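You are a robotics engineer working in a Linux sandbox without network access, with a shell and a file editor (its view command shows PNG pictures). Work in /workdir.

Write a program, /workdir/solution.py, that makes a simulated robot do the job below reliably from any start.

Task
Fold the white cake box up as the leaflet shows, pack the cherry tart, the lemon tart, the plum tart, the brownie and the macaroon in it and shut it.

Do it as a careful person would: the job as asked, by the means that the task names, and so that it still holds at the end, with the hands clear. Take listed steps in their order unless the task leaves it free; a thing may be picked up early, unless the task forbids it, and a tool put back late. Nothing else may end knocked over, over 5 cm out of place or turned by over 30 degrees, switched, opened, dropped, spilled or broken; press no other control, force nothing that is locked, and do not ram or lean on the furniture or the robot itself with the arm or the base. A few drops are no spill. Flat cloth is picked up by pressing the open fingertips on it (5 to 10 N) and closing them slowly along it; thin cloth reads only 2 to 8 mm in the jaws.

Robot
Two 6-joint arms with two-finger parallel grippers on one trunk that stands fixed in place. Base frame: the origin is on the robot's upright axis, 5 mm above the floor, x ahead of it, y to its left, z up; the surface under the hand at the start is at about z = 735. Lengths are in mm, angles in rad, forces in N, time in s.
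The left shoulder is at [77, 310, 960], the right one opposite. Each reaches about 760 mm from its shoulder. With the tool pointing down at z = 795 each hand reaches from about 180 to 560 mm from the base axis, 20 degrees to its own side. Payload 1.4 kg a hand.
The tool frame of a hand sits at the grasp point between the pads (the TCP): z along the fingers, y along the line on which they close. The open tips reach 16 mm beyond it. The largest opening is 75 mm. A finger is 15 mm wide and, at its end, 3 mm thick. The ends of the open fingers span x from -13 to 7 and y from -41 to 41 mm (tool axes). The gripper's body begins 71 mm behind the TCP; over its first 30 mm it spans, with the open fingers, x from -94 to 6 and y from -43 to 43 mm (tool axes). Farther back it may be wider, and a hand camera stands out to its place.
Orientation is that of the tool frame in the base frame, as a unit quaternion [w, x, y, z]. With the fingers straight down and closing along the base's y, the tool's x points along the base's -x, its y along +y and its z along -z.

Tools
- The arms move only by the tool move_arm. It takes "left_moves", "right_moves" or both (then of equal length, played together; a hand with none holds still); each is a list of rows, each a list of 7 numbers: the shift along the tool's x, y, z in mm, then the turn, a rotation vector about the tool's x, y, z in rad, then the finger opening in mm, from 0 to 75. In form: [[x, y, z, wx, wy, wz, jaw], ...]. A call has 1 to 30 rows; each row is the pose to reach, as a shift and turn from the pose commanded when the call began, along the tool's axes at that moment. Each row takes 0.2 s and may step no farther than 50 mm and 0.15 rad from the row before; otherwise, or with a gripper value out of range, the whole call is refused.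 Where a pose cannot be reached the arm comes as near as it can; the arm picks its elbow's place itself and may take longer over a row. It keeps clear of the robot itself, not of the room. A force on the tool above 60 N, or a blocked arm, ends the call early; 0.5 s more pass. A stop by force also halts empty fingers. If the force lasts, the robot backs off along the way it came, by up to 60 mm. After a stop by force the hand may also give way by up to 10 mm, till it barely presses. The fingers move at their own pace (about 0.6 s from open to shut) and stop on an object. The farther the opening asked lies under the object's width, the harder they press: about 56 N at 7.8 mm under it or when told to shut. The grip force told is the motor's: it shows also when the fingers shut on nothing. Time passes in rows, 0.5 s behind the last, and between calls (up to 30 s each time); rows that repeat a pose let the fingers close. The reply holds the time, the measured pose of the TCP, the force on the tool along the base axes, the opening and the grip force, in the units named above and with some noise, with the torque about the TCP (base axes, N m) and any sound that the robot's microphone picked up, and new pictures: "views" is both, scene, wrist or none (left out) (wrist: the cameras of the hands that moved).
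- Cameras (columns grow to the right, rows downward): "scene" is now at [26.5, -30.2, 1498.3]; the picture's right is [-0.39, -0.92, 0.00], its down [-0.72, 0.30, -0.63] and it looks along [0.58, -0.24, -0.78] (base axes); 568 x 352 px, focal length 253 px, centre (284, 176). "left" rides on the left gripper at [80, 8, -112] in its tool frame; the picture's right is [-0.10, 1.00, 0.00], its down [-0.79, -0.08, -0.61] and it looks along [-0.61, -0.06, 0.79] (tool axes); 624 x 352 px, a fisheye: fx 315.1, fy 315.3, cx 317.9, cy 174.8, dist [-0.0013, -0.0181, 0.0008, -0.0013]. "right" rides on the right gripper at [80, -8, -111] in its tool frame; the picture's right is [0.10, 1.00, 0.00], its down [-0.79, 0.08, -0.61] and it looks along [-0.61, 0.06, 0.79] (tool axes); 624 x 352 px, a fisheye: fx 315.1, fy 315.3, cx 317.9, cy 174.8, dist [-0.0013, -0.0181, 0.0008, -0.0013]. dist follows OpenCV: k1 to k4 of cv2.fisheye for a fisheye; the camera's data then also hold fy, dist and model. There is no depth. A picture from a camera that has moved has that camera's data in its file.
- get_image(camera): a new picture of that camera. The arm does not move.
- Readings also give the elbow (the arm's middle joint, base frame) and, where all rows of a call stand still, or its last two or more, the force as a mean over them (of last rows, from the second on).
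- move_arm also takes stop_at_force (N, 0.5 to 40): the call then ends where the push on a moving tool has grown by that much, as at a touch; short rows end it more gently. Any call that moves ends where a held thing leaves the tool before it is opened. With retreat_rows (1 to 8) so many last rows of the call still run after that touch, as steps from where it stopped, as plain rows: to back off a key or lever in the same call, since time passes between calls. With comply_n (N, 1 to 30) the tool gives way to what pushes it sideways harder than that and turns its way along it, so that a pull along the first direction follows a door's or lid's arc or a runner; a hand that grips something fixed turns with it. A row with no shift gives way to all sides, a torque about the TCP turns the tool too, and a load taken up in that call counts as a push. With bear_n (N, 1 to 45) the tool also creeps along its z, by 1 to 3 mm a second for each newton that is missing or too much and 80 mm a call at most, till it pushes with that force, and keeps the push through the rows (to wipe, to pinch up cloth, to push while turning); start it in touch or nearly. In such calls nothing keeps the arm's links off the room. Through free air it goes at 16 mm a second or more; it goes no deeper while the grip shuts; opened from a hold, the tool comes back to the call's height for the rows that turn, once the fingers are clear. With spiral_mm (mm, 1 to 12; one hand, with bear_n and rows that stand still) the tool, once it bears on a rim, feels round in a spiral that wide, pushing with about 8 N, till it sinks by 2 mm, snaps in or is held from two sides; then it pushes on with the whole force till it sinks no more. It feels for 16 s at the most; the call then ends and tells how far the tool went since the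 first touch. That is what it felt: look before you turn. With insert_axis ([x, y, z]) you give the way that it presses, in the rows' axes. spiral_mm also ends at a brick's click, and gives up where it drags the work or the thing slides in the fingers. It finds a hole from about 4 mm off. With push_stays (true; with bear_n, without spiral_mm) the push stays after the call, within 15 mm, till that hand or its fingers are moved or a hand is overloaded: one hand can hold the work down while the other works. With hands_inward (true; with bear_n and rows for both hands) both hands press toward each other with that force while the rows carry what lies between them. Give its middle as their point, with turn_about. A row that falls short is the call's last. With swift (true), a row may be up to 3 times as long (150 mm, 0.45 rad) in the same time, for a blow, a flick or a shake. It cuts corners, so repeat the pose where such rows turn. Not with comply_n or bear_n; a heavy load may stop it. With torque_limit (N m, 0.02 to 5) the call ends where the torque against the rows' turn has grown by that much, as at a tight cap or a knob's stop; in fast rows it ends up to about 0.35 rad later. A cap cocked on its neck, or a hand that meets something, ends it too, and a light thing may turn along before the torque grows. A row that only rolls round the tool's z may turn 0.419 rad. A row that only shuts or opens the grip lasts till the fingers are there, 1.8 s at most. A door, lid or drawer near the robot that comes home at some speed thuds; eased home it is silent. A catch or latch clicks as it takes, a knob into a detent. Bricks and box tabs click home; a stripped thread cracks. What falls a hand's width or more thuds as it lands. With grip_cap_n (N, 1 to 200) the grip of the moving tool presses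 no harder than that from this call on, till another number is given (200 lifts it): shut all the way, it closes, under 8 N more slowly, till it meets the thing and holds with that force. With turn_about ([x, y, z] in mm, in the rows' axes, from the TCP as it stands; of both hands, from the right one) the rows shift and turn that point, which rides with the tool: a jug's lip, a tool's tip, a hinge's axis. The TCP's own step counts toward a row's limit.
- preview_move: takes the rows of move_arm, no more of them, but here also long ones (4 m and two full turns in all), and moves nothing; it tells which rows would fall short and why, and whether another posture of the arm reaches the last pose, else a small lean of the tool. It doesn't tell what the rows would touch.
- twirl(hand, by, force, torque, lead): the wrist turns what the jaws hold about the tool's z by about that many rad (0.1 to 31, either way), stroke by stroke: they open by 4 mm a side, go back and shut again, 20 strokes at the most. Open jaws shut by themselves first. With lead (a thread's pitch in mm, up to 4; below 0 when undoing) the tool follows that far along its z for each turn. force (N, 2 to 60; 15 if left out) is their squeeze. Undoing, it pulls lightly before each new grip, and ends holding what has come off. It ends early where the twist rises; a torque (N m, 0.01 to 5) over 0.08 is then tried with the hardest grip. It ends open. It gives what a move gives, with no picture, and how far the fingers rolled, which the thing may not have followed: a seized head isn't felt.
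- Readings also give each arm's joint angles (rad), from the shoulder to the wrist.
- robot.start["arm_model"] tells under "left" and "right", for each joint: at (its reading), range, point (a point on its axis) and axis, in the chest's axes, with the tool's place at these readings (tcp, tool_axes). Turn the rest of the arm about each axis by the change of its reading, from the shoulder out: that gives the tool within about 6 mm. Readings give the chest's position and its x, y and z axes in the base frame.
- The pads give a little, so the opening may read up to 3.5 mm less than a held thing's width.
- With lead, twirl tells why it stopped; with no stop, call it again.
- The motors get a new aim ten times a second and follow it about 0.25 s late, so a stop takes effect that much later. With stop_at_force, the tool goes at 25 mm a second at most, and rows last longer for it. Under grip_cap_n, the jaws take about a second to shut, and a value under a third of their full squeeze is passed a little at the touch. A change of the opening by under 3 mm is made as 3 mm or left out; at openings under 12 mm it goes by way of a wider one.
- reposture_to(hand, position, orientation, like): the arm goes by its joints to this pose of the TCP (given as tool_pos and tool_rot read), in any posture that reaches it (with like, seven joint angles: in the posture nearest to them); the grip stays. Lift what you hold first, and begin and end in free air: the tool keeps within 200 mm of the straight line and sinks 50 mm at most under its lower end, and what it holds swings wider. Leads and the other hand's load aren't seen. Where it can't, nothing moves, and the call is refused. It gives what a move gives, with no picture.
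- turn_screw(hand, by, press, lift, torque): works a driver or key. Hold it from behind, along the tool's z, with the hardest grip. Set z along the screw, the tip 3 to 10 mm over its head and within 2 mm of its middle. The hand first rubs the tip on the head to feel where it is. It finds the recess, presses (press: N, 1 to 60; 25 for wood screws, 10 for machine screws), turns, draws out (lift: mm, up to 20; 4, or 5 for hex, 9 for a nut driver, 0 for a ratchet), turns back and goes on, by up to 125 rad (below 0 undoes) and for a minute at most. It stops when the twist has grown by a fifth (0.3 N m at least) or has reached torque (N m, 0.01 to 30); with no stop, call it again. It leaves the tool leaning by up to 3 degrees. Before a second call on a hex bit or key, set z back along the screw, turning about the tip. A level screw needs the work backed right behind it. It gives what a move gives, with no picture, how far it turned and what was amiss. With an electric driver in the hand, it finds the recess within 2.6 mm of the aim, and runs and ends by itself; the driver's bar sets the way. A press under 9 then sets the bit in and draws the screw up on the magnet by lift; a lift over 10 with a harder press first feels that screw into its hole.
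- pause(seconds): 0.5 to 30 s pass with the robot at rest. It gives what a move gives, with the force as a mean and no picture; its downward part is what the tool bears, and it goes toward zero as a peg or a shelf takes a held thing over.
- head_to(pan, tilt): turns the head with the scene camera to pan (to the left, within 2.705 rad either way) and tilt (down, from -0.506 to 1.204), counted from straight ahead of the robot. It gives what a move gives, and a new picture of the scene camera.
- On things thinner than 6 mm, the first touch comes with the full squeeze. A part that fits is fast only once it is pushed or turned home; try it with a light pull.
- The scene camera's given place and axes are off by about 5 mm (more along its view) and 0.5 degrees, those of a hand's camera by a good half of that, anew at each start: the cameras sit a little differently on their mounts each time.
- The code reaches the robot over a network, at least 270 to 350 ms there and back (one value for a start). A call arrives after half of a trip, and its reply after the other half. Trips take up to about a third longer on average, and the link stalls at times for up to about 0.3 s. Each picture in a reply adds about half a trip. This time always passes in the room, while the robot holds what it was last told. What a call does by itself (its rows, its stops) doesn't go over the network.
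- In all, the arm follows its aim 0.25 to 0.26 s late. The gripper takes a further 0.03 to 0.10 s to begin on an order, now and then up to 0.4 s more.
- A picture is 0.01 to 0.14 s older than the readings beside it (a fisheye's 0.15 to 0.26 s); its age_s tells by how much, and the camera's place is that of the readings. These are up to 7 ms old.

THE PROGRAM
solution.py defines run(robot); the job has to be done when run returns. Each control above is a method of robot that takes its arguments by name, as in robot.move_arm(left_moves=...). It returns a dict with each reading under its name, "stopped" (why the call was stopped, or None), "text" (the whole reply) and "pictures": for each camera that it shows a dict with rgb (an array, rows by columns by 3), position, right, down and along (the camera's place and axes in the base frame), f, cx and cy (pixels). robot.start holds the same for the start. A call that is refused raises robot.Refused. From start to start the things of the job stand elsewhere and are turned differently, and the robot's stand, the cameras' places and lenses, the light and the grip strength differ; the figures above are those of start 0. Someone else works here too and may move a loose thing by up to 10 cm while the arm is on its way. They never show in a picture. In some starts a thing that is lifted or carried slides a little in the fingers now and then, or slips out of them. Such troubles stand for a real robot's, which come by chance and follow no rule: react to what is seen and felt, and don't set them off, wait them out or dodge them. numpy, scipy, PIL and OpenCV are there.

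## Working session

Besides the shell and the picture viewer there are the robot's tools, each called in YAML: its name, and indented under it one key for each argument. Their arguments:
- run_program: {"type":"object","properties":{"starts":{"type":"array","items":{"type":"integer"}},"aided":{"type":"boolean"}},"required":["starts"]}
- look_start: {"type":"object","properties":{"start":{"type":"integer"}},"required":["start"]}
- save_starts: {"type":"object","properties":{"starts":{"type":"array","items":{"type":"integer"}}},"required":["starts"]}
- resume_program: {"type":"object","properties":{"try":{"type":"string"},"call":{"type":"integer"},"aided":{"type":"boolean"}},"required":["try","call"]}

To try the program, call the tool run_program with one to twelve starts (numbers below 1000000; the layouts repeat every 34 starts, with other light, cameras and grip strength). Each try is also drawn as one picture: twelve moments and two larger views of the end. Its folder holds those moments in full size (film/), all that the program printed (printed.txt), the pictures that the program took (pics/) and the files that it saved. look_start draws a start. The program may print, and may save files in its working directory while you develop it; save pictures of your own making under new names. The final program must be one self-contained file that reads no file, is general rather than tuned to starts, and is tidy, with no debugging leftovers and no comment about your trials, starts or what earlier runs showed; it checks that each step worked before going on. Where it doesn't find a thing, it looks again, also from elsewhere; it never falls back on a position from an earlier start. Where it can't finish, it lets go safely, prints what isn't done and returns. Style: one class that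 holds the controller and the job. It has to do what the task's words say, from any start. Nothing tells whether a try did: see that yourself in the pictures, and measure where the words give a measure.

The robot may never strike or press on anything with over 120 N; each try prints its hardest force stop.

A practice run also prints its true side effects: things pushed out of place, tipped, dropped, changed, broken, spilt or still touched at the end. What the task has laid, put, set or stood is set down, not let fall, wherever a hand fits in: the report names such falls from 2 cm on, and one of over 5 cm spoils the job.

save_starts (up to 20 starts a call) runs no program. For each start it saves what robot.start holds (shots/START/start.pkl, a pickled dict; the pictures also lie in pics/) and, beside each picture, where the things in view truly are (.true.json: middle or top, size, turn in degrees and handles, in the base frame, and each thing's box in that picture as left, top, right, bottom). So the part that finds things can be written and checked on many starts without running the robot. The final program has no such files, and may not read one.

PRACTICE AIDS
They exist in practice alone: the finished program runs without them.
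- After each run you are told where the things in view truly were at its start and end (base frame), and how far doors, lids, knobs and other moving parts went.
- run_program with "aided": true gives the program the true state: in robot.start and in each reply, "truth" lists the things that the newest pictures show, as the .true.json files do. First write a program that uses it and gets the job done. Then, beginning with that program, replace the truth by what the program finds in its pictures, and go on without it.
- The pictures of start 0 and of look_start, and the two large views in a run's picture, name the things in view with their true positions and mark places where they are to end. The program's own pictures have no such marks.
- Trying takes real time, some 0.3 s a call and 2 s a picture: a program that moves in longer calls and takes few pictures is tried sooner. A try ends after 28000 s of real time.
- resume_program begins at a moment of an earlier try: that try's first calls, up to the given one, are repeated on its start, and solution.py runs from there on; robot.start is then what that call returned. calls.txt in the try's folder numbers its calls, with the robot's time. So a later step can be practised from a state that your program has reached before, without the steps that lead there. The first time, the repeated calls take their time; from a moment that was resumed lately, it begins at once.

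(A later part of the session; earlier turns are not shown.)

View /tmp/a.png

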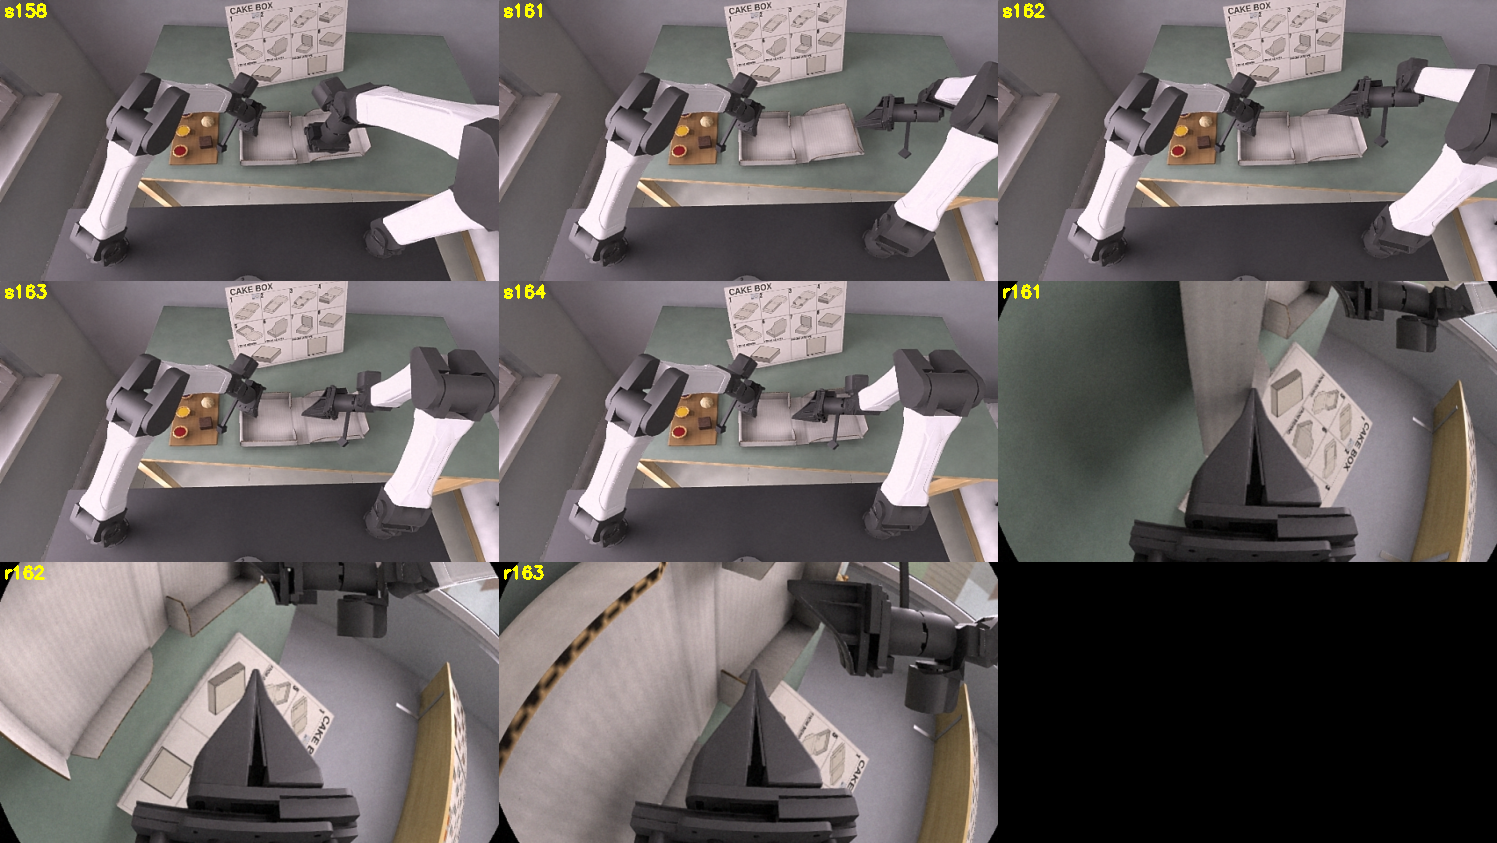

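```bash
cd /workdir && python3 - <<'E'
s=open('dev/exp.py').read()
a=s.index("    if FAKE(s): s.loosen(back=(18,1),lid=(0,1))")
s=s[:a]+"def spiral(s):\n    h='right'; go=partial(goh,s,h); s.loosen(back=(12,1),lid=(-2,1))\n"+s[a:].split('\n',1)[1]
s=s[:s.index("def exp(s)")]+"def exp(s):\n    Dev.quiet=True; spiral(s); pack(s); shut(s); tuck(s)\n"
s=s.replace("""        r=s.move(left=[g(p,60,hd,66),g(p,0,hd,66)],speed=80,hold=1);""","""        r=s.move(left=[g(p,60,hd,66),g(p,30,hd,66)],speed=80,hold=1,views='wrist'); print('  low',s.truth[name]['centre']); p[:2]=s.truth[name]['centre'][:2]
        r=s.move(left=[g(p,30,hd,66),g(p,0,hd,66)],speed=80,hold=1);""")
open('dev/exp.py','w').write(s)
E
dev/mk.sh dev/exp.py runs/045_start5 158 && python3 dev/fake.py 5 | cut -c1-150 | tail -30
```

```text
191 brownie 0.0 41.3 [403.0, 125.0, 774.0] [403. 125. 774.]
   down 0.0 [403.0, 125.0, 774.0] [419.  -46.  764.2] [-0.5, -0.2, 20.0]
   left [403.0, 125.0, 774.0] 0 box[419, -72, 751] y-180 t0
  low [493.0, 124.0, 774.0]
198 macaroon 0.0 41.3 [493.0, 124.0, 774.0] [493. 124. 774.]
   down 0.0 [493.0, 124.0, 774.0] [364.  -46.  764.3] [-0.5, -0.2, 20.0]
   left [493.0, 124.0, 774.0] 0 box[419, -72, 751] y-180 t0
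packed 201
203 post off [ 31.5 -38.5 -52. ] F [ 0.5  0.2 20. ] back=28 lid=2 flap=57 wingL=87 wingR=86 bearL=91 bearR=92 box[419, -72, 751] y-180 t0
203 post: out [-73.5 -48.7] in [-44.9 -36.8] w 31.0 g 41.3 F [-0.5  0.2 20. ]  box[419, -72, 751] y-180 t0
204 touch off [-0.1 -0.7 -0. ] F [-0.1 -1.7 -1.6] back=28 lid=2 flap=57 wingL=87 wingR=86 bearL=91 bearR=92 box[419, -72, 751] y-180 t0
205 arc off [-0. -0. -0.] F [-0.1 -1.7 -1.6] back=28 lid=2 flap=57 wingL=87 wingR=86 bearL=91 bearR=92 box[419, -72, 751] y-180 t0
206 over off [ 26.5  20.5 -65.3] F [-0.1 -1.7 -1.6] back=28 lid=2 flap=57 wingL=87 wingR=86 bearL=91 bearR=92 box[419, -72, 751] y-180 t0
206 back: out [-35.1 -60.4] in [16.8 -6.7] w 75.0 g 0.1 F [-0.1  1.7 -1.6]  box[419, -72, 751] y-180 t0
207 up off [-0. -0. -0.] F [ 0.5  0.2 20. ] back=28 lid=2 flap=57 wingL=87 wingR=86 bearL=91 bearR=92 box[419, -72, 751] y-180 t0
ready 207
208 land off [-0.2 -0.2 -0.1] F [ 0.5  0.2 20. ] back=28 lid=2 flap=57 wingL=87 wingR=86 bearL=91 bearR=92 box[419, -72, 751] y-180 t0
208    : out [-4.9 76.4] in [20.5 94.1] w 31.0 g 41.3 F [-0.5  0.2 20. ]
209 push off [ 1.1 16.7  7. ] F [ 0.5  0.2 20. ] back=28 lid=2 flap=57 wingL=87 wingR=86 bearL=91 bearR=92 box[419, -72, 751] y-180 t0
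209    : out [34.5 71.6] in [58.9 90.7] w 31.0 g 41.3 F [-0.5  0.2 20. ]
210 down off [ 1.  16.9  7.4] F [ 0.5  0.2 20. ] back=28 lid=2 flap=57 wingL=87 wingR=86 bearL=91 bearR=92 box[419, -72, 751] y-180 t0
210    : out [34.7 55. ] in [59.1 74.1] w 31.0 g 41.3 F [-0.5  0.2 20. ]
211 in off [-0.8  1.8  1.3] F [ 0.5  0.2 20. ] back=28 lid=2 flap=57 wingL=87 wingR=86 bearL=91 bearR=92 box[419, -72, 751] y-180 t0
211    : out [ 7.5 49. ] in [22.2 59.5] w 18.0 g 41.3 F [-0.5  0.2 20. ]
212 home off [  4.7  -6.1 -12.4] F [ 0.5  0.2 20. ] back=28 lid=2 flap=57 wingL=87 wingR=86 bearL=91 bearR=92 box[419, -72, 751] y-180 t0
212    : out [-16.5   9.4] in [13.8 29. ] w 36.0 g 41.3 F [-0.5  0.2 20. ]
213 off off [-0. -0.  0.] F [ 0.5  0.2 20. ] back=28 lid=2 flap=57 wingL=87 wingR=86 bearL=91 bearR=92 box[419, -72, 751] y-180 t0
213    : out [-50.5  90.7] in [-21.  111.3] w 36.0 g 41.3 F [-0.5  0.2 20. ]
214 off off [-0.   0.1 -0.2] F [-0.1 -1.7 -1.6] back=28 lid=2 flap=57 wingL=87 wingR=86 bearL=91 bearR=92 box[419, -72, 751] y-180 t0
== start 5 time 783
```

resume_program:
  try: "045_start5"
  call: 158
  aided: true

```text
start 5: the program ran to its end; ended at 792 s after 56 calls; force stops 0; side effects: cake box lid is still touched; picture: runs/046_start5/film.png
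truly, at the start (base frame, mm): white cake box middle [427.0, -176.0, 751.0], turned -161.0 degrees; cherry tart middle [368.0, 200.0, 773.0], turned 180.0 degrees; white cake box inside top [427.0, -177.0, 753.0], turned -161.0 degrees; lemon tart middle [448.0, 199.0, 773.0], turned -143.0 degrees; plum tart middle [528.0, 198.0, 773.0], turned -106.0 degrees; brownie middle [403.0, 125.0, 774.0], turned -172.0 degrees; macaroon middle [493.0, 124.0, 774.0], turned 180.0 degrees; white cake box right front ear middle [281.0, -111.0, 751.0], turned to 0.0 degrees (shut 90.0, open 0.0); white cake box wall top middle [384.0, -52.0, 751.0], turned to -0.0 degrees (shut 90.0, open 0.0); white cake box inner wall middle [376.0, -30.0, 751.0], turned to 0.0 degrees (shut 90.0, open 0.0); white cake box front wall middle [392.0, -74.0, 751.0], turned to -0.0 degrees (shut 90.0, open 0.0); white cake box right side middle [316.0, -214.0, 751.0], turned to 0.0 degrees (shut 90.0, open 0.0); white cake box right back ear middle [351.0, -315.0, 751.0], turned to 0.0 degrees (shut 90.0, open 0.0); white cake box left front ear middle [502.0, -35.0, 751.0], turned to 0.0 degrees (shut 90.0, open 0.0); white cake box back wall middle [462.0, -277.0, 751.0], turned to -0.0 degrees (shut 90.0, open 0.0); white cake box left side middle [537.0, -138.0, 751.0], turned to 0.0 degrees (shut 90.0, open 0.0)
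truly, at the end (base frame, mm): white cake box middle [419.0, -23.0, 751.0], turned 178.0 degrees; cherry tart middle [449.0, -60.0, 764.0], turned 158.0 degrees; white cake box inside top [419.0, -25.0, 753.0], turned 178.0 degrees; lemon tart middle [382.0, -57.0, 764.0], turned -164.0 degrees; plum tart middle [474.0, 1.0, 764.0], turned -129.0 degrees; brownie middle [419.0, 2.0, 765.0], turned 158.0 degrees; macaroon middle [366.0, 2.0, 765.0], turned 158.0 degrees; white cake box lid middle [414.0, -146.0, 867.0], turned to 22.5 degrees (shut 90.0, open 0.0); white cake box wall top middle [422.0, 60.0, 793.0], turned to 83.5 degrees (shut 90.0, open 0.0); white cake box inner wall middle [422.0, 56.0, 773.0], turned to 95.5 degrees (shut 90.0, open 0.0); white cake box lid flap middle [413.0, -148.0, 958.0], turned to 57.3 degrees (shut 90.0, open 0.0); white cake box front wall middle [422.0, 63.0, 772.0], turned to 89.3 degrees (shut 90.0, open 0.0); white cake box left lid wing middle [507.0, -135.0, 872.0], turned to 86.6 degrees (shut 90.0, open 0.0); white cake box right lid wing middle [321.0, -127.0, 872.0], turned to 85.6 degrees (shut 90.0, open 0.0); white cake box back wall middle [415.0, -121.0, 769.0], turned to 57.5 degrees (shut 90.0, open 0.0); white cake box left back ear middle [489.0, -109.0, 772.0], turned to 90.6 degrees (shut 90.0, open 0.0)
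truly, parts that move: white cake box right front ear turns from 90 (shut) to 0 (open) degrees: 0 at the start, 0 to 89.5 on the way, 89.5 at the end; white cake box wall top turns from 90 (shut) to 0 (open) degrees: -0 at the start, -0 to 83.5 on the way, 83.5 at the end; white cake box inner wall turns from 90 (shut) to 0 (open) degrees: 0 at the start, 0 to 95.5 on the way, 95.5 at the end; white cake box front wall turns from 90 (shut) to 0 (open) degrees: -0 at the start, -0 to 89.5 on the way, 89.3 at the end; white cake box right side turns from 90 (shut) to 0 (open) degrees: 0 at the start, 0 to 89.1 on the way, 89.1 at the end; white cake box right back ear turns from 90 (shut) to 0 (open) degrees: 0 at the start, 0 to 172 on the way, 94.6 at the end; white cake box left front ear turns from 90 (shut) to 0 (open) degrees: 0 at the start, 0 to 0 on the way, 0 at the end; white cake box back wall turns from 90 (shut) to 0 (open) degrees: -0 at the start, -0.1 to 90.8 on the way, 57.5 at the end
.3] [-2.5, 2.0, 2.1]
   left [366.0, -49.0, 765.0] 0 box[419, -73, 751] y180 t0
packed 201
203 post off [ 1.  -6.6 -7.9] F [ 2.3  0.3 14. ] back=36 lid=-0 flap=57 wingL=87 wingR=86 bearL=91 bearR=92 box[419, -73, 751] y180 t0
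203 post: out [-37.5  -5.2] in [-12.5  10.6] w 29.5 g 0.0 F [-2.3  0.3 14. ] front=89 top=83 inner=96 back=36 flap=57 sideR=89 wingR=86 wingL=87 box[419, -73, 751] y180 t0
204 touch off [-0.1  0.5  2.6] F [ 2.9 -2.9  1.6] back=36 lid=-0 flap=57 wingL=87 wingR=86 bearL=91 bearR=92 box[419, -73, 751] y180 t0
205 arc off [-0.   2.   0.4] F [0.9 1.6 0.2] back=82 lid=4 flap=57 wingL=87 wingR=86 bearL=91 bearR=92 box[420, -64, 751] y180 t0
206 over off [-0.2  3.1 -2.7] F [-0.5  3.4 19.6] back=91 lid=40 flap=57 wingL=87 wingR=86 bearL=94 bearR=95 box[420, -64, 751] y180 t0
206 back: out [-8.5  0.2] in [29.4 64.4] w 74.6 g 0.0 F [-0.5 -3.4 19.6] front=89 top=84 inner=96 back=91 lid=40 fearR=90 bearR=95 wingR=86 bearL=94 box[420, -64, 751] y180 t0
207 up off [ 1.  -0.5 -2. ] F [ 1.6 -1.1 -0.1] back=91 lid=41 flap=57 wingL=87 wingR=86 bearL=94 bearR=95 box[420, -64, 751] y180 t0
ready 207
208 land off [-0.4 -0.1 -1. ] F [-1.5  0.4 -0.6] back=91 lid=39 flap=57 wingL=87 wingR=86 bearL=94 bearR=95 box[420, -63, 751] y180 t0
208    : out [-4.5 75.9] in [20.3 93.1] w 30.2 g 0.0 F [ 1.5  0.4 -0.6]
209 push off [-0.5 17.8  7. ] F [ 1.2 -1.7  0.1] back=91 lid=39 flap=58 wingL=87 wingR=86 bearL=94 bearR=95 box[420, -63, 751] y180 t0
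209    : out [35.7 71.8] in [59.6 90.3] w 30.2 g 0.0 F [-1.2 -1.7  0.1]
210 down off [ 0.3 17.   7. ] F [ 1.  -0.8  0.6] back=91 lid=40 flap=57 wingL=87 wingR=86 bearL=94 bearR=95 box[420, -63, 751] y180 t0
210    : out [35.1 54.8] in [58.9 73.4] w 30.2 g 0.0 F [-1.  -0.8  0.6]
211 in off [ 1.9 -0.3 -3.4] F [-0.8  0.3 -1.1] back=91 lid=40 flap=57 wingL=87 wingR=86 bearL=94 bearR=95 box[420, -63, 751] y180 t0
211    : out [ 5.2 44.2] in [20.1 54.6] w 18.2 g 0.1 F [ 0.8  0.3 -1.1]
212 home off [  6.3  -6.1 -11.4] F [ 0.9 -0.6  0.2] back=91 lid=40 flap=57 wingL=87 wingR=86 bearL=94 bearR=95 box[420, -63, 751] y180 t0
212    : out [-16.3  10.5] in [13.8 30.1] w 36.0 g 0.3 F [-0.9 -0.6  0.2]
213 off off [-0.3  0.7 -2.2] F [-0.5  0.9 -1.6] back=91 lid=40 flap=57 wingL=87 wingR=86 bearL=94 bearR=95 box[420, -63, 751] y180 t0
213    : out [-49.8  88.4] in [-20.3 109. ] w 36.0 g 0.0 F [ 0.5  0.9 -1.6]
214 off off [ 2.2 -1.3 -1.7] F [ 0.1 -0.6 -0.3] back=58 lid=22 flap=57 wingL=87 wingR=86 bearL=91 bearR=95 box[419, -23, 751] y178 t0
```

```bash
cd /workdir && rm -f /tmp/*.png; head -32 runs/046_start5/printed.txt | cut -c1-170; python3 dev/lp.py 046_start5 /tmp/a.png 3 0.8 s:205-208 r:205-206 l:207-209
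```

```text
-50 [176, 173, 182, 198, 205]
-60 [112, 131, 129, 144, 152]
-70 [19, 94, 78, 93, 102]
161 under off [ 2.8 -0.1 -2. ] F [ 0.4  1.2 -0.5] back=15 lid=-1 flap=57 wingL=87 wingR=86 bearL=91 bearR=92 box[419, -72, 751] y-180 t0
162 arc off [ 0.3  2.2 -3.5] F [-1.4  3.3 -1.3] back=58 lid=10 flap=57 wingL=87 wingR=86 bearL=91 bearR=92 box[419, -72, 751] y-180 t0
163 slide off [-2.8  6.2  1.1] F [0.  2.8 2.2] back=62 lid=3 flap=57 wingL=87 wingR=86 bearL=91 bearR=92 box[419, -72, 751] y-180 t0
164 push off [-4.2 -1.6  6.3] F [0.7 3.5 2.4] back=91 lid=-0 flap=57 wingL=87 wingR=86 bearL=91 bearR=92 box[419, -72, 751] y-180 t0
165 back off [ 1.6  0.2 -0.9] F [ 1.6 -1.4  0.9] back=40 lid=-0 flap=57 wingL=87 wingR=86 bearL=91 bearR=92 box[419, -72, 751] y-180 t0
  low [368.0, 200.0, 773.0]
170 cherry tart 44.4 2.8 [368.0, 201.0, 773.0] [368. 200. 774.]
   down 44.4 [451.0, -107.0, 764.0] [ 449.  -108.   764.1] [-3.4, 4.6, 0.5]
   left [451.0, -107.0, 764.0] 0 box[419, -72, 751] y180 t0
  low [418.0, 179.0, 773.0]
177 lemon tart 42.8 2.4 [418.0, 177.0, 773.0] [418. 179. 774.]
   down 43.1 [384.0, -107.0, 764.0] [ 389.  -108.   764.2] [2.9, -4.0, 4.7]
   left [384.0, -107.0, 764.0] 0 box[419, -72, 751] y180 t0
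  low [528.0, 198.0, 773.0]
184 plum tart 42.1 5.2 [528.0, 198.0, 773.0] [528. 198. 774.]
   down 42.1 [474.0, -46.0, 764.0] [474.  -46.  764.1] [-5.4, 3.4, 0.8]
   left [474.0, -46.0, 764.0] 0 box[419, -73, 751] y180 t0
  low [411.0, 123.0, 774.0]
191 brownie 37.7 11.2 [411.0, 124.0, 774.0] [411. 123. 774.]
   down 34.9 [419.0, -47.0, 765.0] [419.  -46.  764.2] [-2.6, 3.3, 1.0]
   left [419.0, -47.0, 765.0] 0 box[419, -73, 751] y180 t0
  low [493.0, 124.0, 774.0]
198 macaroon 35.3 2.3 [493.0, 125.0, 775.0] [493. 124. 774.]
   down 35.3 [366.0, -49.0, 766.0] [364.  -46.  764.3] [-2.5, 2.0, 2.1]
   left [366.0, -49.0, 765.0] 0 box[419, -73, 751] y180 t0
packed 201
203 post off [ 1.  -6.6 -7.9] F [ 2.3  0.3 14. ] back=36 lid=-0 flap=57 wingL=87 wingR=86 bearL=91 bearR=92 box[419, -73, 751] y180 t0
203 post: out [-37.5  -5.2] in [-12.5  10.6] w 29.5 g 0.0 F [-2.3  0.3 14. ] front=89 top=83 inner=96 back=36 flap=57 sideR=89 wingR=86 wingL=87 box[419, -73, 751] y180 t
204 touch off [-0.1  0.5  2.6] F [ 2.9 -2.9  1.6] back=36 lid=-0 flap=57 wingL=87 wingR=86 bearL=91 bearR=92 box[419, -73, 751] y180 t0
```

View /tmp/a.png

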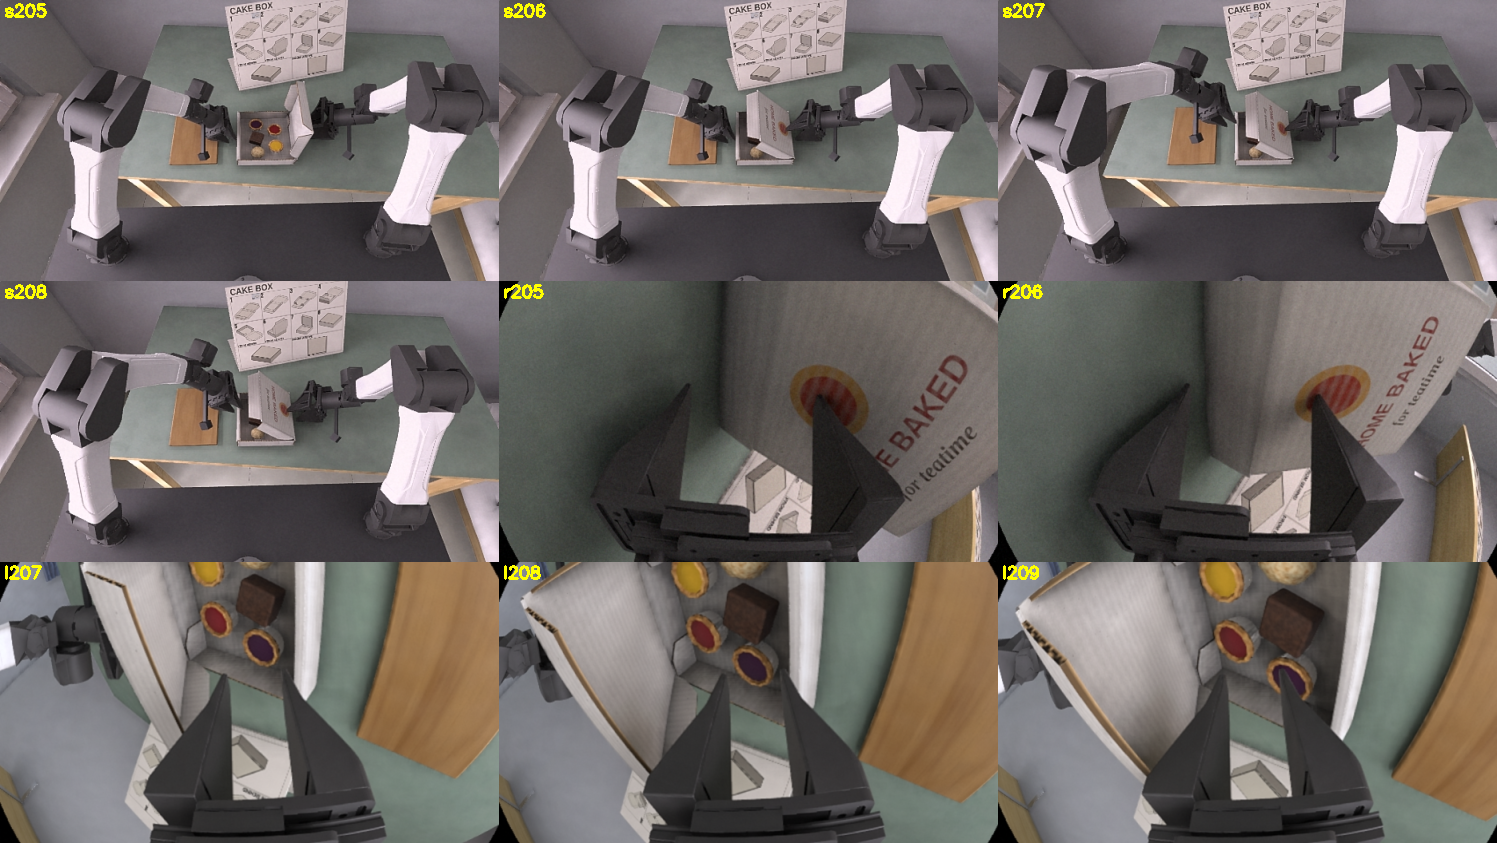

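```bash
cd /workdir && python3 - <<'E'
s=open('dev/exp.py').read()
s=s.replace("""    gl('up',fork((-32,4)),fork((-34,60)),fork((-25,112))); sync(s); print('ready',s.ncall)
""","""    sync(s); print('ready',s.ncall)
""")
s=s.replace("""    g('land',*[fork(L(p,f)-[2,0]) for p in (40,32,24,17)])""","""    p0=180-s.angle('back')-s.angle('lid')
    g('up',fork((-28,4)),fork((-34,60)),fork((0,150)),fork(L(p0,f)+25*D(55)))
    g('on',fork(L(p0,f)-[2,0]))
    g('land',*[fork(L(p,f)-[2,0]) for p in np.linspace(p0,17,6)])""")
s=s[:s.index("def exp(s)")]+"def exp(s):\n    Dev.quiet=True; tuck(s)\n"
open('dev/exp.py','w').write(s)
E
dev/mk.sh dev/exp.py runs/046_start5 206 && python3 dev/fake.py 5 | cut -c1-150 | tail -30
```

```text
207 up off [-0.  -0.4 -0.3] F [ 1.4 -1.2 13.7] back=91 lid=40 flap=57 wingL=87 wingR=86 bearL=94 bearR=95 box[420, -64, 751] y180 t0
207    : out [ 26.9 184.6] in [ 52.3 202.3] w 31.0 g 0.0 F [-1.4 -1.2 13.7]
208 on off [-0. -0. -0.] F [ 1.4 -1.2 13.7] back=91 lid=40 flap=57 wingL=87 wingR=86 bearL=94 bearR=95 box[420, -64, 751] y180 t0
208    : out [ 39.6 164.3] in [ 65.  182.1] w 31.0 g 0.0 F [-1.4 -1.2 13.7]
209 land off [-0.  -0.1 -0.1] F [ 1.4 -1.2 13.7] back=91 lid=40 flap=57 wingL=87 wingR=86 bearL=94 bearR=95 box[420, -64, 751] y180 t0
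209    : out [-4.8 76.5] in [20.6 94.3] w 31.0 g 0.0 F [-1.4 -1.2 13.7]
210 push off [ 1.  16.7  7.1] F [ 1.4 -1.2 13.7] back=91 lid=40 flap=57 wingL=87 wingR=86 bearL=94 bearR=95 box[420, -64, 751] y180 t0
210    : out [34.5 71.6] in [58.9 90.7] w 31.0 g 0.0 F [-1.4 -1.2 13.7]
211 down off [ 1.  16.9  7.5] F [ 1.4 -1.2 13.7] back=91 lid=40 flap=57 wingL=87 wingR=86 bearL=94 bearR=95 box[420, -64, 751] y180 t0
211    : out [34.7 55. ] in [59.1 74.1] w 31.0 g 0.0 F [-1.4 -1.2 13.7]
212 in off [-0.8  1.8  1.3] F [ 1.4 -1.2 13.7] back=91 lid=40 flap=57 wingL=87 wingR=86 bearL=94 bearR=95 box[420, -64, 751] y180 t0
212    : out [ 7.5 49. ] in [22.1 59.5] w 18.0 g 0.0 F [-1.4 -1.2 13.7]
213 home off [  4.7  -6.2 -12.5] F [ 1.4 -1.2 13.7] back=91 lid=40 flap=57 wingL=87 wingR=86 bearL=94 bearR=95 box[420, -64, 751] y180 t0
213    : out [-16.5   9.4] in [13.7 28.9] w 36.0 g 0.0 F [-1.4 -1.2 13.7]
214 off off [-0. -0. -0.] F [ 1.4 -1.2 13.7] back=91 lid=40 flap=57 wingL=87 wingR=86 bearL=94 bearR=95 box[420, -64, 751] y180 t0
214    : out [-50.5  90.6] in [-21.  111.3] w 36.0 g 0.0 F [-1.4 -1.2 13.7]
215 off off [-0.   0.1 -0.2] F [-0.5  3.4 19.6] back=91 lid=40 flap=57 wingL=87 wingR=86 bearL=94 bearR=95 box[420, -64, 751] y180 t0
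== start 5 time 792
```

resume_program:
  try: "046_start5"
  call: 206
  aided: true

```text
start 5: the program ran to its end; ended at 795 s after 9 calls; force stops 0; side effects: cake box lid is still touched; picture: runs/047_start5/film.png
truly, at the start (base frame, mm): white cake box middle [427.0, -176.0, 751.0], turned -161.0 degrees; cherry tart middle [368.0, 200.0, 773.0], turned 180.0 degrees; white cake box inside top [427.0, -177.0, 753.0], turned -161.0 degrees; lemon tart middle [448.0, 199.0, 773.0], turned -143.0 degrees; plum tart middle [528.0, 198.0, 773.0], turned -106.0 degrees; brownie middle [403.0, 125.0, 774.0], turned -172.0 degrees; macaroon middle [493.0, 124.0, 774.0], turned 180.0 degrees; white cake box right front ear middle [281.0, -111.0, 751.0], turned to 0.0 degrees (shut 90.0, open 0.0); white cake box wall top middle [384.0, -52.0, 751.0], turned to -0.0 degrees (shut 90.0, open 0.0); white cake box inner wall middle [376.0, -30.0, 751.0], turned to 0.0 degrees (shut 90.0, open 0.0); white cake box front wall middle [392.0, -74.0, 751.0], turned to -0.0 degrees (shut 90.0, open 0.0); white cake box right side middle [316.0, -214.0, 751.0], turned to 0.0 degrees (shut 90.0, open 0.0); white cake box right back ear middle [351.0, -315.0, 751.0], turned to 0.0 degrees (shut 90.0, open 0.0); white cake box left front ear middle [502.0, -35.0, 751.0], turned to 0.0 degrees (shut 90.0, open 0.0); white cake box back wall middle [462.0, -277.0, 751.0], turned to -0.0 degrees (shut 90.0, open 0.0); white cake box left side middle [537.0, -138.0, 751.0], turned to 0.0 degrees (shut 90.0, open 0.0)
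truly, at the end (base frame, mm): white cake box middle [421.0, -47.0, 751.0], turned 178.0 degrees; cherry tart middle [451.0, -83.0, 764.0], turned 158.0 degrees; white cake box inside top [421.0, -49.0, 753.0], turned 178.0 degrees; lemon tart middle [384.0, -81.0, 764.0], turned -164.0 degrees; plum tart middle [476.0, -23.0, 764.0], turned -129.0 degrees; brownie middle [421.0, -22.0, 765.0], turned 158.0 degrees; macaroon middle [368.0, -23.0, 765.0], turned 158.0 degrees; white cake box lid middle [416.0, -155.0, 865.0], turned to 41.1 degrees (shut 90.0, open 0.0); white cake box wall top middle [424.0, 36.0, 793.0], turned to 83.5 degrees (shut 90.0, open 0.0); white cake box lid flap middle [417.0, -135.0, 953.0], turned to 65.4 degrees (shut 90.0, open 0.0); white cake box front wall middle [424.0, 39.0, 772.0], turned to 89.3 degrees (shut 90.0, open 0.0); white cake box inner wall middle [424.0, 32.0, 773.0], turned to 95.4 degrees (shut 90.0, open 0.0); white cake box left lid wing middle [510.0, -143.0, 867.0], turned to 86.7 degrees (shut 90.0, open 0.0); white cake box right lid wing middle [324.0, -135.0, 867.0], turned to 86.7 degrees (shut 90.0, open 0.0); white cake box back wall middle [417.0, -147.0, 768.0], turned to 52.0 degrees (shut 90.0, open 0.0); white cake box left back ear middle [491.0, -134.0, 772.0], turned to 89.1 degrees (shut 90.0, open 0.0)
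truly, parts that move: white cake box right front ear turns from 90 (shut) to 0 (open) degrees: 0 at the start, 0 to 89.5 on the way, 89.5 at the end; white cake box wall top turns from 90 (shut) to 0 (open) degrees: -0 at the start, -0 to 83.5 on the way, 83.5 at the end; white cake box inner wall turns from 90 (shut) to 0 (open) degrees: 0 at the start, 0 to 95.5 on the way, 95.4 at the end; white cake box front wall turns from 90 (shut) to 0 (open) degrees: -0 at the start, -0 to 89.3 on the way, 89.3 at the end; white cake box right side turns from 90 (shut) to 0 (open) degrees: 0 at the start, 0 to 89.1 on the way, 89.1 at the end; white cake box right back ear turns from 90 (shut) to 0 (open) degrees: 0 at the start, 0 to 94.6 on the way, 89 at the end; white cake box left front ear turns from 90 (shut) to 0 (open) degrees: 0 at the start, 0 to 0 on the way, 0 at the end; white cake box back wall turns from 90 (shut) to 0 (open) degrees: -0 at the start, -0 to 90.8 on the way, 52 at the end
207 up off [ 0.7 -0.2  1.3] F [ 0.3 -0.   1.2] back=91 lid=41 flap=57 wingL=87 wingR=86 bearL=94 bearR=95 box[420, -64, 751] y180 t0
207    : out [ 27.4 186.3] in [ 52.2 203.6] w 30.2 g 0.1 F [-0.3 -0.   1.2]
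208 on off [-0.5  0.6  1.1] F [ 1.5 -0.2  0.2] back=91 lid=41 flap=57 wingL=87 wingR=86 bearL=94 bearR=95 box[420, -64, 751] y180 t0
208    : out [ 40.5 165.7] in [ 65.3 183.1] w 30.2 g 0.1 F [-1.5 -0.2  0.2]
209 land off [-1.1 -0.5  3.6] F [ 1.6 -1.4  2.2] back=91 lid=63 flap=66 wingL=87 wingR=87 bearL=94 bearR=94 box[421, -71, 751] y180 t0
209    : out [-4.7 80.4] in [19.9 97.9] w 30.2 g 0.0 F [-1.6 -1.4  2.2]
210 push off [-0.5  3.   8.4] F [ 1.1 -6.1  3.4] back=83 lid=71 flap=105 wingL=87 wingR=87 bearL=94 bearR=89 box[422, -79, 751] y180 t0
210    : out [20.5 73.2] in [44.6 91.1] w 30.0 g 0.0 F [-1.1 -6.1  3.4]
211 down off [-0.5  2.1  8.8] F [ 0.8 -4.8  3.4] back=84 lid=76 flap=122 wingL=87 wingR=87 bearL=94 bearR=89 box[422, -79, 751] y180 t0
211    : out [19.5 56.7] in [43.7 74.5] w 30.0 g 0.1 F [-0.8 -4.8  3.4]
212 in off [ 0.5  0.3 -1.6] F [-2.   0.7 -0.6] back=83 lid=67 flap=65 wingL=87 wingR=87 bearL=89 bearR=89 box[422, -79, 751] y180 t0
212    : out [ 5.9 46.1] in [20.5 56.4] w 17.9 g 0.0 F [ 2.   0.7 -0.6]
213 home off [ 3.8 -1.6 -3.3] F [-0.6 -0.2  2.9] back=83 lid=67 flap=65 wingL=87 wingR=87 bearL=89 bearR=89 box[422, -79, 751] y180 t0
213    : out [-11.2  18.4] in [18.3 38.7] w 35.8 g 0.7 F [ 0.6 -0.2  2.9]
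214 off off [ 1.5 -0.6 -2.5] F [ 0.8  0.3 -1.3] back=83 lid=67 flap=65 wingL=87 wingR=87 bearL=89 bearR=89 box[422, -79, 751] y180 t0
214    : out [-51.1  88.3] in [-21.8 108.6] w 35.7 g 0.0 F [-0.8  0.3 -1.3]
215 off off [ 0.9 -0.2 -1.9] F [-0.6 -0.3 -1.2] back=52 lid=41 flap=65 wingL=87 wingR=87 bearL=89 bearR=89 box[421, -47, 751] y178 t0
```

```bash
cd /workdir && rm -f /tmp/*.png; python3 dev/lp.py 047_start5 /tmp/a.png 3 0.8 s:209-211 l:208-213
```

```text
(no output)
```

View /tmp/a.png

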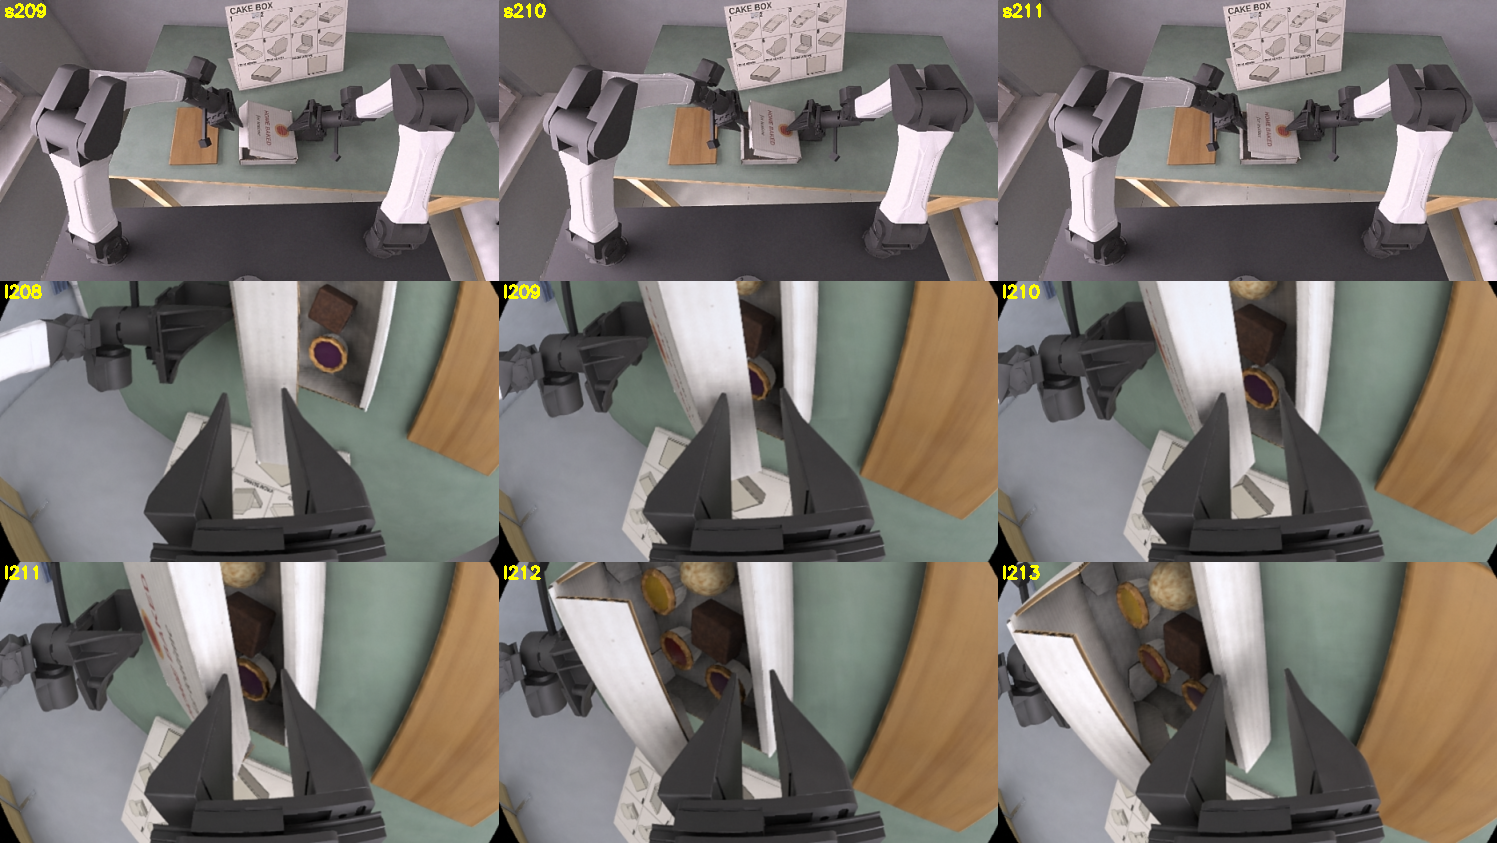

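```bash
cd /workdir && for r in 042 043 044; do echo == $r; tail -16 runs/${r}_start5/printed.txt | cut -c1-170; done; ls runs/044_start5 runs/044_start5/film; python3 - <<'E'
import pickle
L=pickle.load(open('/workdir/runs/044_start5/log.pkl','rb'))
for n,r,e in L[-6:-1]:
    print(e['n'],[(t['name'][15:],t.get('now'),t['centre']) for t in r.get('truth',[]) if any(k in t['name'] for k in('lid','back wall','side'))])
E
```

```text
== 042
172 cherry tart 43.0 3.8 [368.0, 200.0, 773.0] [368. 200. 774.]
   down 43.0 [449.0, -98.0, 764.0] [450.  -99.  764.1] [-5.8, 6.5, 0.6]
   left [449.0, -98.0, 764.0] 0 box[420, -64, 751] y180 t0
178 lemon tart 39.2 0.0 [415.0, 183.0, 773.0] [448. 199. 774.]
   down 0.0 [414.0, 185.0, 773.0] [390.  -99.  764.2] [-2.2, 2.9, 1.2]
   left [414.0, 185.0, 773.0] 0 box[420, -64, 751] y180 t0
184 plum tart 43.1 9.2 [528.0, 198.0, 773.0] [528. 198. 774.]
   down 41.3 [474.0, -38.0, 764.0] [475.  -37.  764.1] [-2.7, 2.4, 1.4]
   left [474.0, -39.0, 764.0] 0 box[420, -64, 751] y180 t0
190 brownie 39.1 3.6 [403.0, 125.0, 774.0] [403. 125. 774.]
   down 32.8 [420.0, -36.0, 765.0] [420.  -37.  764.2] [-1.3, 1.3, 2.4]
   left [420.0, -36.0, 765.0] 0 box[420, -64, 751] y180 t0
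196 macaroon 37.8 0.5 [493.0, 125.0, 774.0] [493. 124. 774.]
   down 35.8 [365.0, -38.0, 766.0] [365.  -37.  764.3] [-2.4, 1.4, 1.8]
   left [365.0, -38.0, 765.0] 0 box[420, -64, 751] y180 t0
packed 199
== 043
201 horn off [ 0.5 -0.4 -1.9] F [-2.7  2.  -1. ] back=35 lid=0 flap=87 wingL=87 wingR=86 bearL=90 bearR=92 box[420, -64, 751] y180 t0
201 horn: out [-39.2  13.5] in [ 9.7 36.2] w 53.9 g 0.1 F [ 2.7  2.  -1. ] front=89 top=83 inner=96 back=35 flap=87 fearR=90 wingR=86 wingL=87 box[420, -64, 751] y180 t0
202 touch off [ 1.6  0.6 -1.3] F [-4.6  3.9 -1.9] back=35 lid=0 flap=87 wingL=87 wingR=86 bearL=90 bearR=92 box[420, -64, 751] y180 t0
203 arc 90.0 off [ 0.2  1.9 -1.6] F [-2.9  1.5 -1.4] back=68 lid=4 flap=87 wingL=87 wingR=86 bearL=90 bearR=92 box[422, -26, 751] y178 t0
204 arc 135.0 off [-1.   4.3 -0.6] F [1.3 2.3 0.9] back=91 lid=22 flap=87 wingL=87 wingR=86 bearL=90 bearR=92 box[423, -25, 751] y179 t0
205 arc 152.0 off [-2.3  3.1  3.7] F [3.3 2.6 1.6] back=91 lid=45 flap=87 wingL=87 wingR=86 bearL=90 bearR=92 box[423, -24, 751] y179 t0
206 arc 160.0 off [-6.4  4.4 15.3] F [3.9 6.9 6.7] back=91 lid=46 flap=90 wingL=87 wingR=86 bearL=90 bearR=92 box[427, -14, 751] y178 t0
207 arc 167.0 off [-10.1   1.9  27.8] F [ 0.   7.4 11.6] back=91 lid=46 flap=98 wingL=87 wingR=86 bearL=90 bearR=92 box[430, -3, 751] y179 t0
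208 arc 174.0 off [-12.2   6.1  42.3] F [ 3.5 12.5 18.5] back=91 lid=45 flap=100 wingL=87 wingR=86 bearL=90 bearR=92 box[433, -1, 751] y180 t0
209 press off [-11.9   6.1  41.9] F [ 3.8 12.6 21.4] back=91 lid=45 flap=100 wingL=87 wingR=86 bearL=90 bearR=92 box[433, -1, 751] y180 t0
209 horn: out [-61.4   9.2] in [-10.6  29.4] w 54.7 g 0.0 F [ 3.5 -5.7 -3.2] front=89 top=83 inner=96 back=91 lid=45 flap=100 fearR=90 wingR=86 wingL=87 box[433, -1, 751]
210 press off [-11.6   6.   41.4] F [ 3.1 13.2 23.1] back=91 lid=45 flap=100 wingL=87 wingR=86 bearL=90 bearR=92 box[433, -1, 751] y180 t0
210 horn: out [-61.5   9.2] in [-10.9  29.3] w 54.6 g 0.1 F [ 3.3 -4.8 -2.8] front=89 top=83 inner=96 back=91 lid=45 flap=100 fearR=90 wingR=86 wingL=87 box[433, -1, 751]
211 out off [  6.8  -7.9 -10.4] F [ 1.2 -0.5 -3.6] back=91 lid=74 flap=-54 wingL=87 wingR=86 bearL=90 bearR=94 box[428, -9, 751] y-178 t0
212 press off [-4.8  2.2  0.5] F [-1.5  1.1 10.4] back=87 lid=94 flap=-55 wingL=87 wingR=87 bearL=90 bearR=89 box[425, -12, 751] y-179 t0
213 off off [ 1.   1.9 -1.8] F [ 2.4  1.2 -1.3] back=86 lid=78 flap=-5 wingL=87 wingR=87 bearL=90 bearR=89 box[421, -9, 751] y-179 t0
== 044
201 horn off [-0.9  0.4  0.7] F [ 3.4 -0.8  0.3] back=35 lid=0 flap=87 wingL=87 wingR=86 bearL=90 bearR=92 box[420, -64, 751] y180 t0
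201 horn: out [-3.4 29.8] in [13.7 40. ] w 19.9 g 0.1 F [-3.4 -0.8  0.3] front=89 top=83 inner=96 back=35 flap=87 sideR=89 fearR=90 wingR=86 wingL=87 box[420, -64, 751] y
202 touch off [ 1.3 -0.4 -1.2] F [ 0.6 -0.3 -0.9] back=35 lid=0 flap=87 wingL=87 wingR=86 bearL=90 bearR=92 box[420, -64, 751] y180 t0
203 arc 90.0 off [ 0.9  1.9 -2.5] F [-3.4  1.7 -1.7] back=80 lid=6 flap=87 wingL=87 wingR=86 bearL=90 bearR=92 box[420, -62, 751] y179 t0
204 arc 135.0 off [-2.   3.2  0.6] F [-2.   2.5  1.6] back=91 lid=41 flap=87 wingL=87 wingR=86 bearL=90 bearR=92 box[420, -61, 752] y179 t0
205 arc 152.0 off [-2.   6.3 -2.8] F [0.5 2.5 0.8] back=91 lid=61 flap=87 wingL=87 wingR=86 bearL=90 bearR=92 box[420, -61, 751] y179 t0
206 arc 160.0 off [-1.8  6.7  0.4] F [1.5 2.6 0.7] back=91 lid=69 flap=87 wingL=87 wingR=86 bearL=90 bearR=92 box[420, -60, 751] y180 t0
207 arc 167.0 off [-6.2  4.4 10. ] F [0.2 3.7 5.4] back=91 lid=70 flap=92 wingL=87 wingR=86 bearL=90 bearR=92 box[425, -51, 751] y-178 t0
208 arc 174.0 off [-7.7  1.9  8.6] F [-0.2  2.   3.4] back=91 lid=80 flap=109 wingL=87 wingR=87 bearL=90 bearR=92 box[427, -47, 751] y-178 t0
209 press off [-7.   2.2  4.9] F [0.9 1.1 4.6] back=90 lid=82 flap=110 wingL=87 wingR=87 bearL=90 bearR=92 box[427, -47, 751] y-178 t0
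209 horn: out [-14.4  24.9] in [ 0.6 32.8] w 16.9 g 0.1 F [ 1.3 -1.3 -0.7] front=89 top=83 inner=96 back=90 lid=82 flap=110 sideR=89 fearR=90 wingR=87 wingL=87 box[427, -
210 press off [-4.5  2.7  1.3] F [-1.3  1.   4.3] back=90 lid=83 flap=112 wingL=87 wingR=87 bearL=90 bearR=92 box[425, -48, 751] y-178 t0
210 horn: out [-13.8  25.1] in [ 1. 33.] w 16.8 g 0.2 F [ 1.2 -2.   0.5] front=89 top=83 inner=96 back=90 lid=83 flap=112 sideR=89 fearR=90 wingR=87 wingL=87 box[425, -48
211 out off [-0.1 -1.2 -2.7] F [-3.3  1.6 -1.8] back=90 lid=87 flap=93 wingL=87 wingR=87 bearL=90 bearR=92 box[418, -51, 751] y-177 t0
212 press off [ 6.3 10.1 -1.8] F [ 0.3  2.7 11.3] back=91 lid=92 flap=89 wingL=87 wingR=87 bearL=90 bearR=92 box[414, -52, 751] y-177 t0
213 off off [ 1.3  1.9 -1.8] F [-1.6 -0.5 -0.6] back=81 lid=66 flap=87 wingL=87 wingR=87 bearL=90 bearR=89 box[418, -41, 751] y-177 t0
runs/044_start5:
calls.txt
film
film.png
log.pkl
pics
printed.txt
solution.py

runs/044_start5/film:
00_737s.png
01_747s.png
02_754s.png
03_758s.png
04_761s.png
05_764s.png
06_769s.png
07_771s.png
08_773s.png
09_776s.png
10_783s.png
11_784s.pngTraceback (most recent call last):
  File "<stdin>", line 4, in <module>
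KeyError: 'centre'
```

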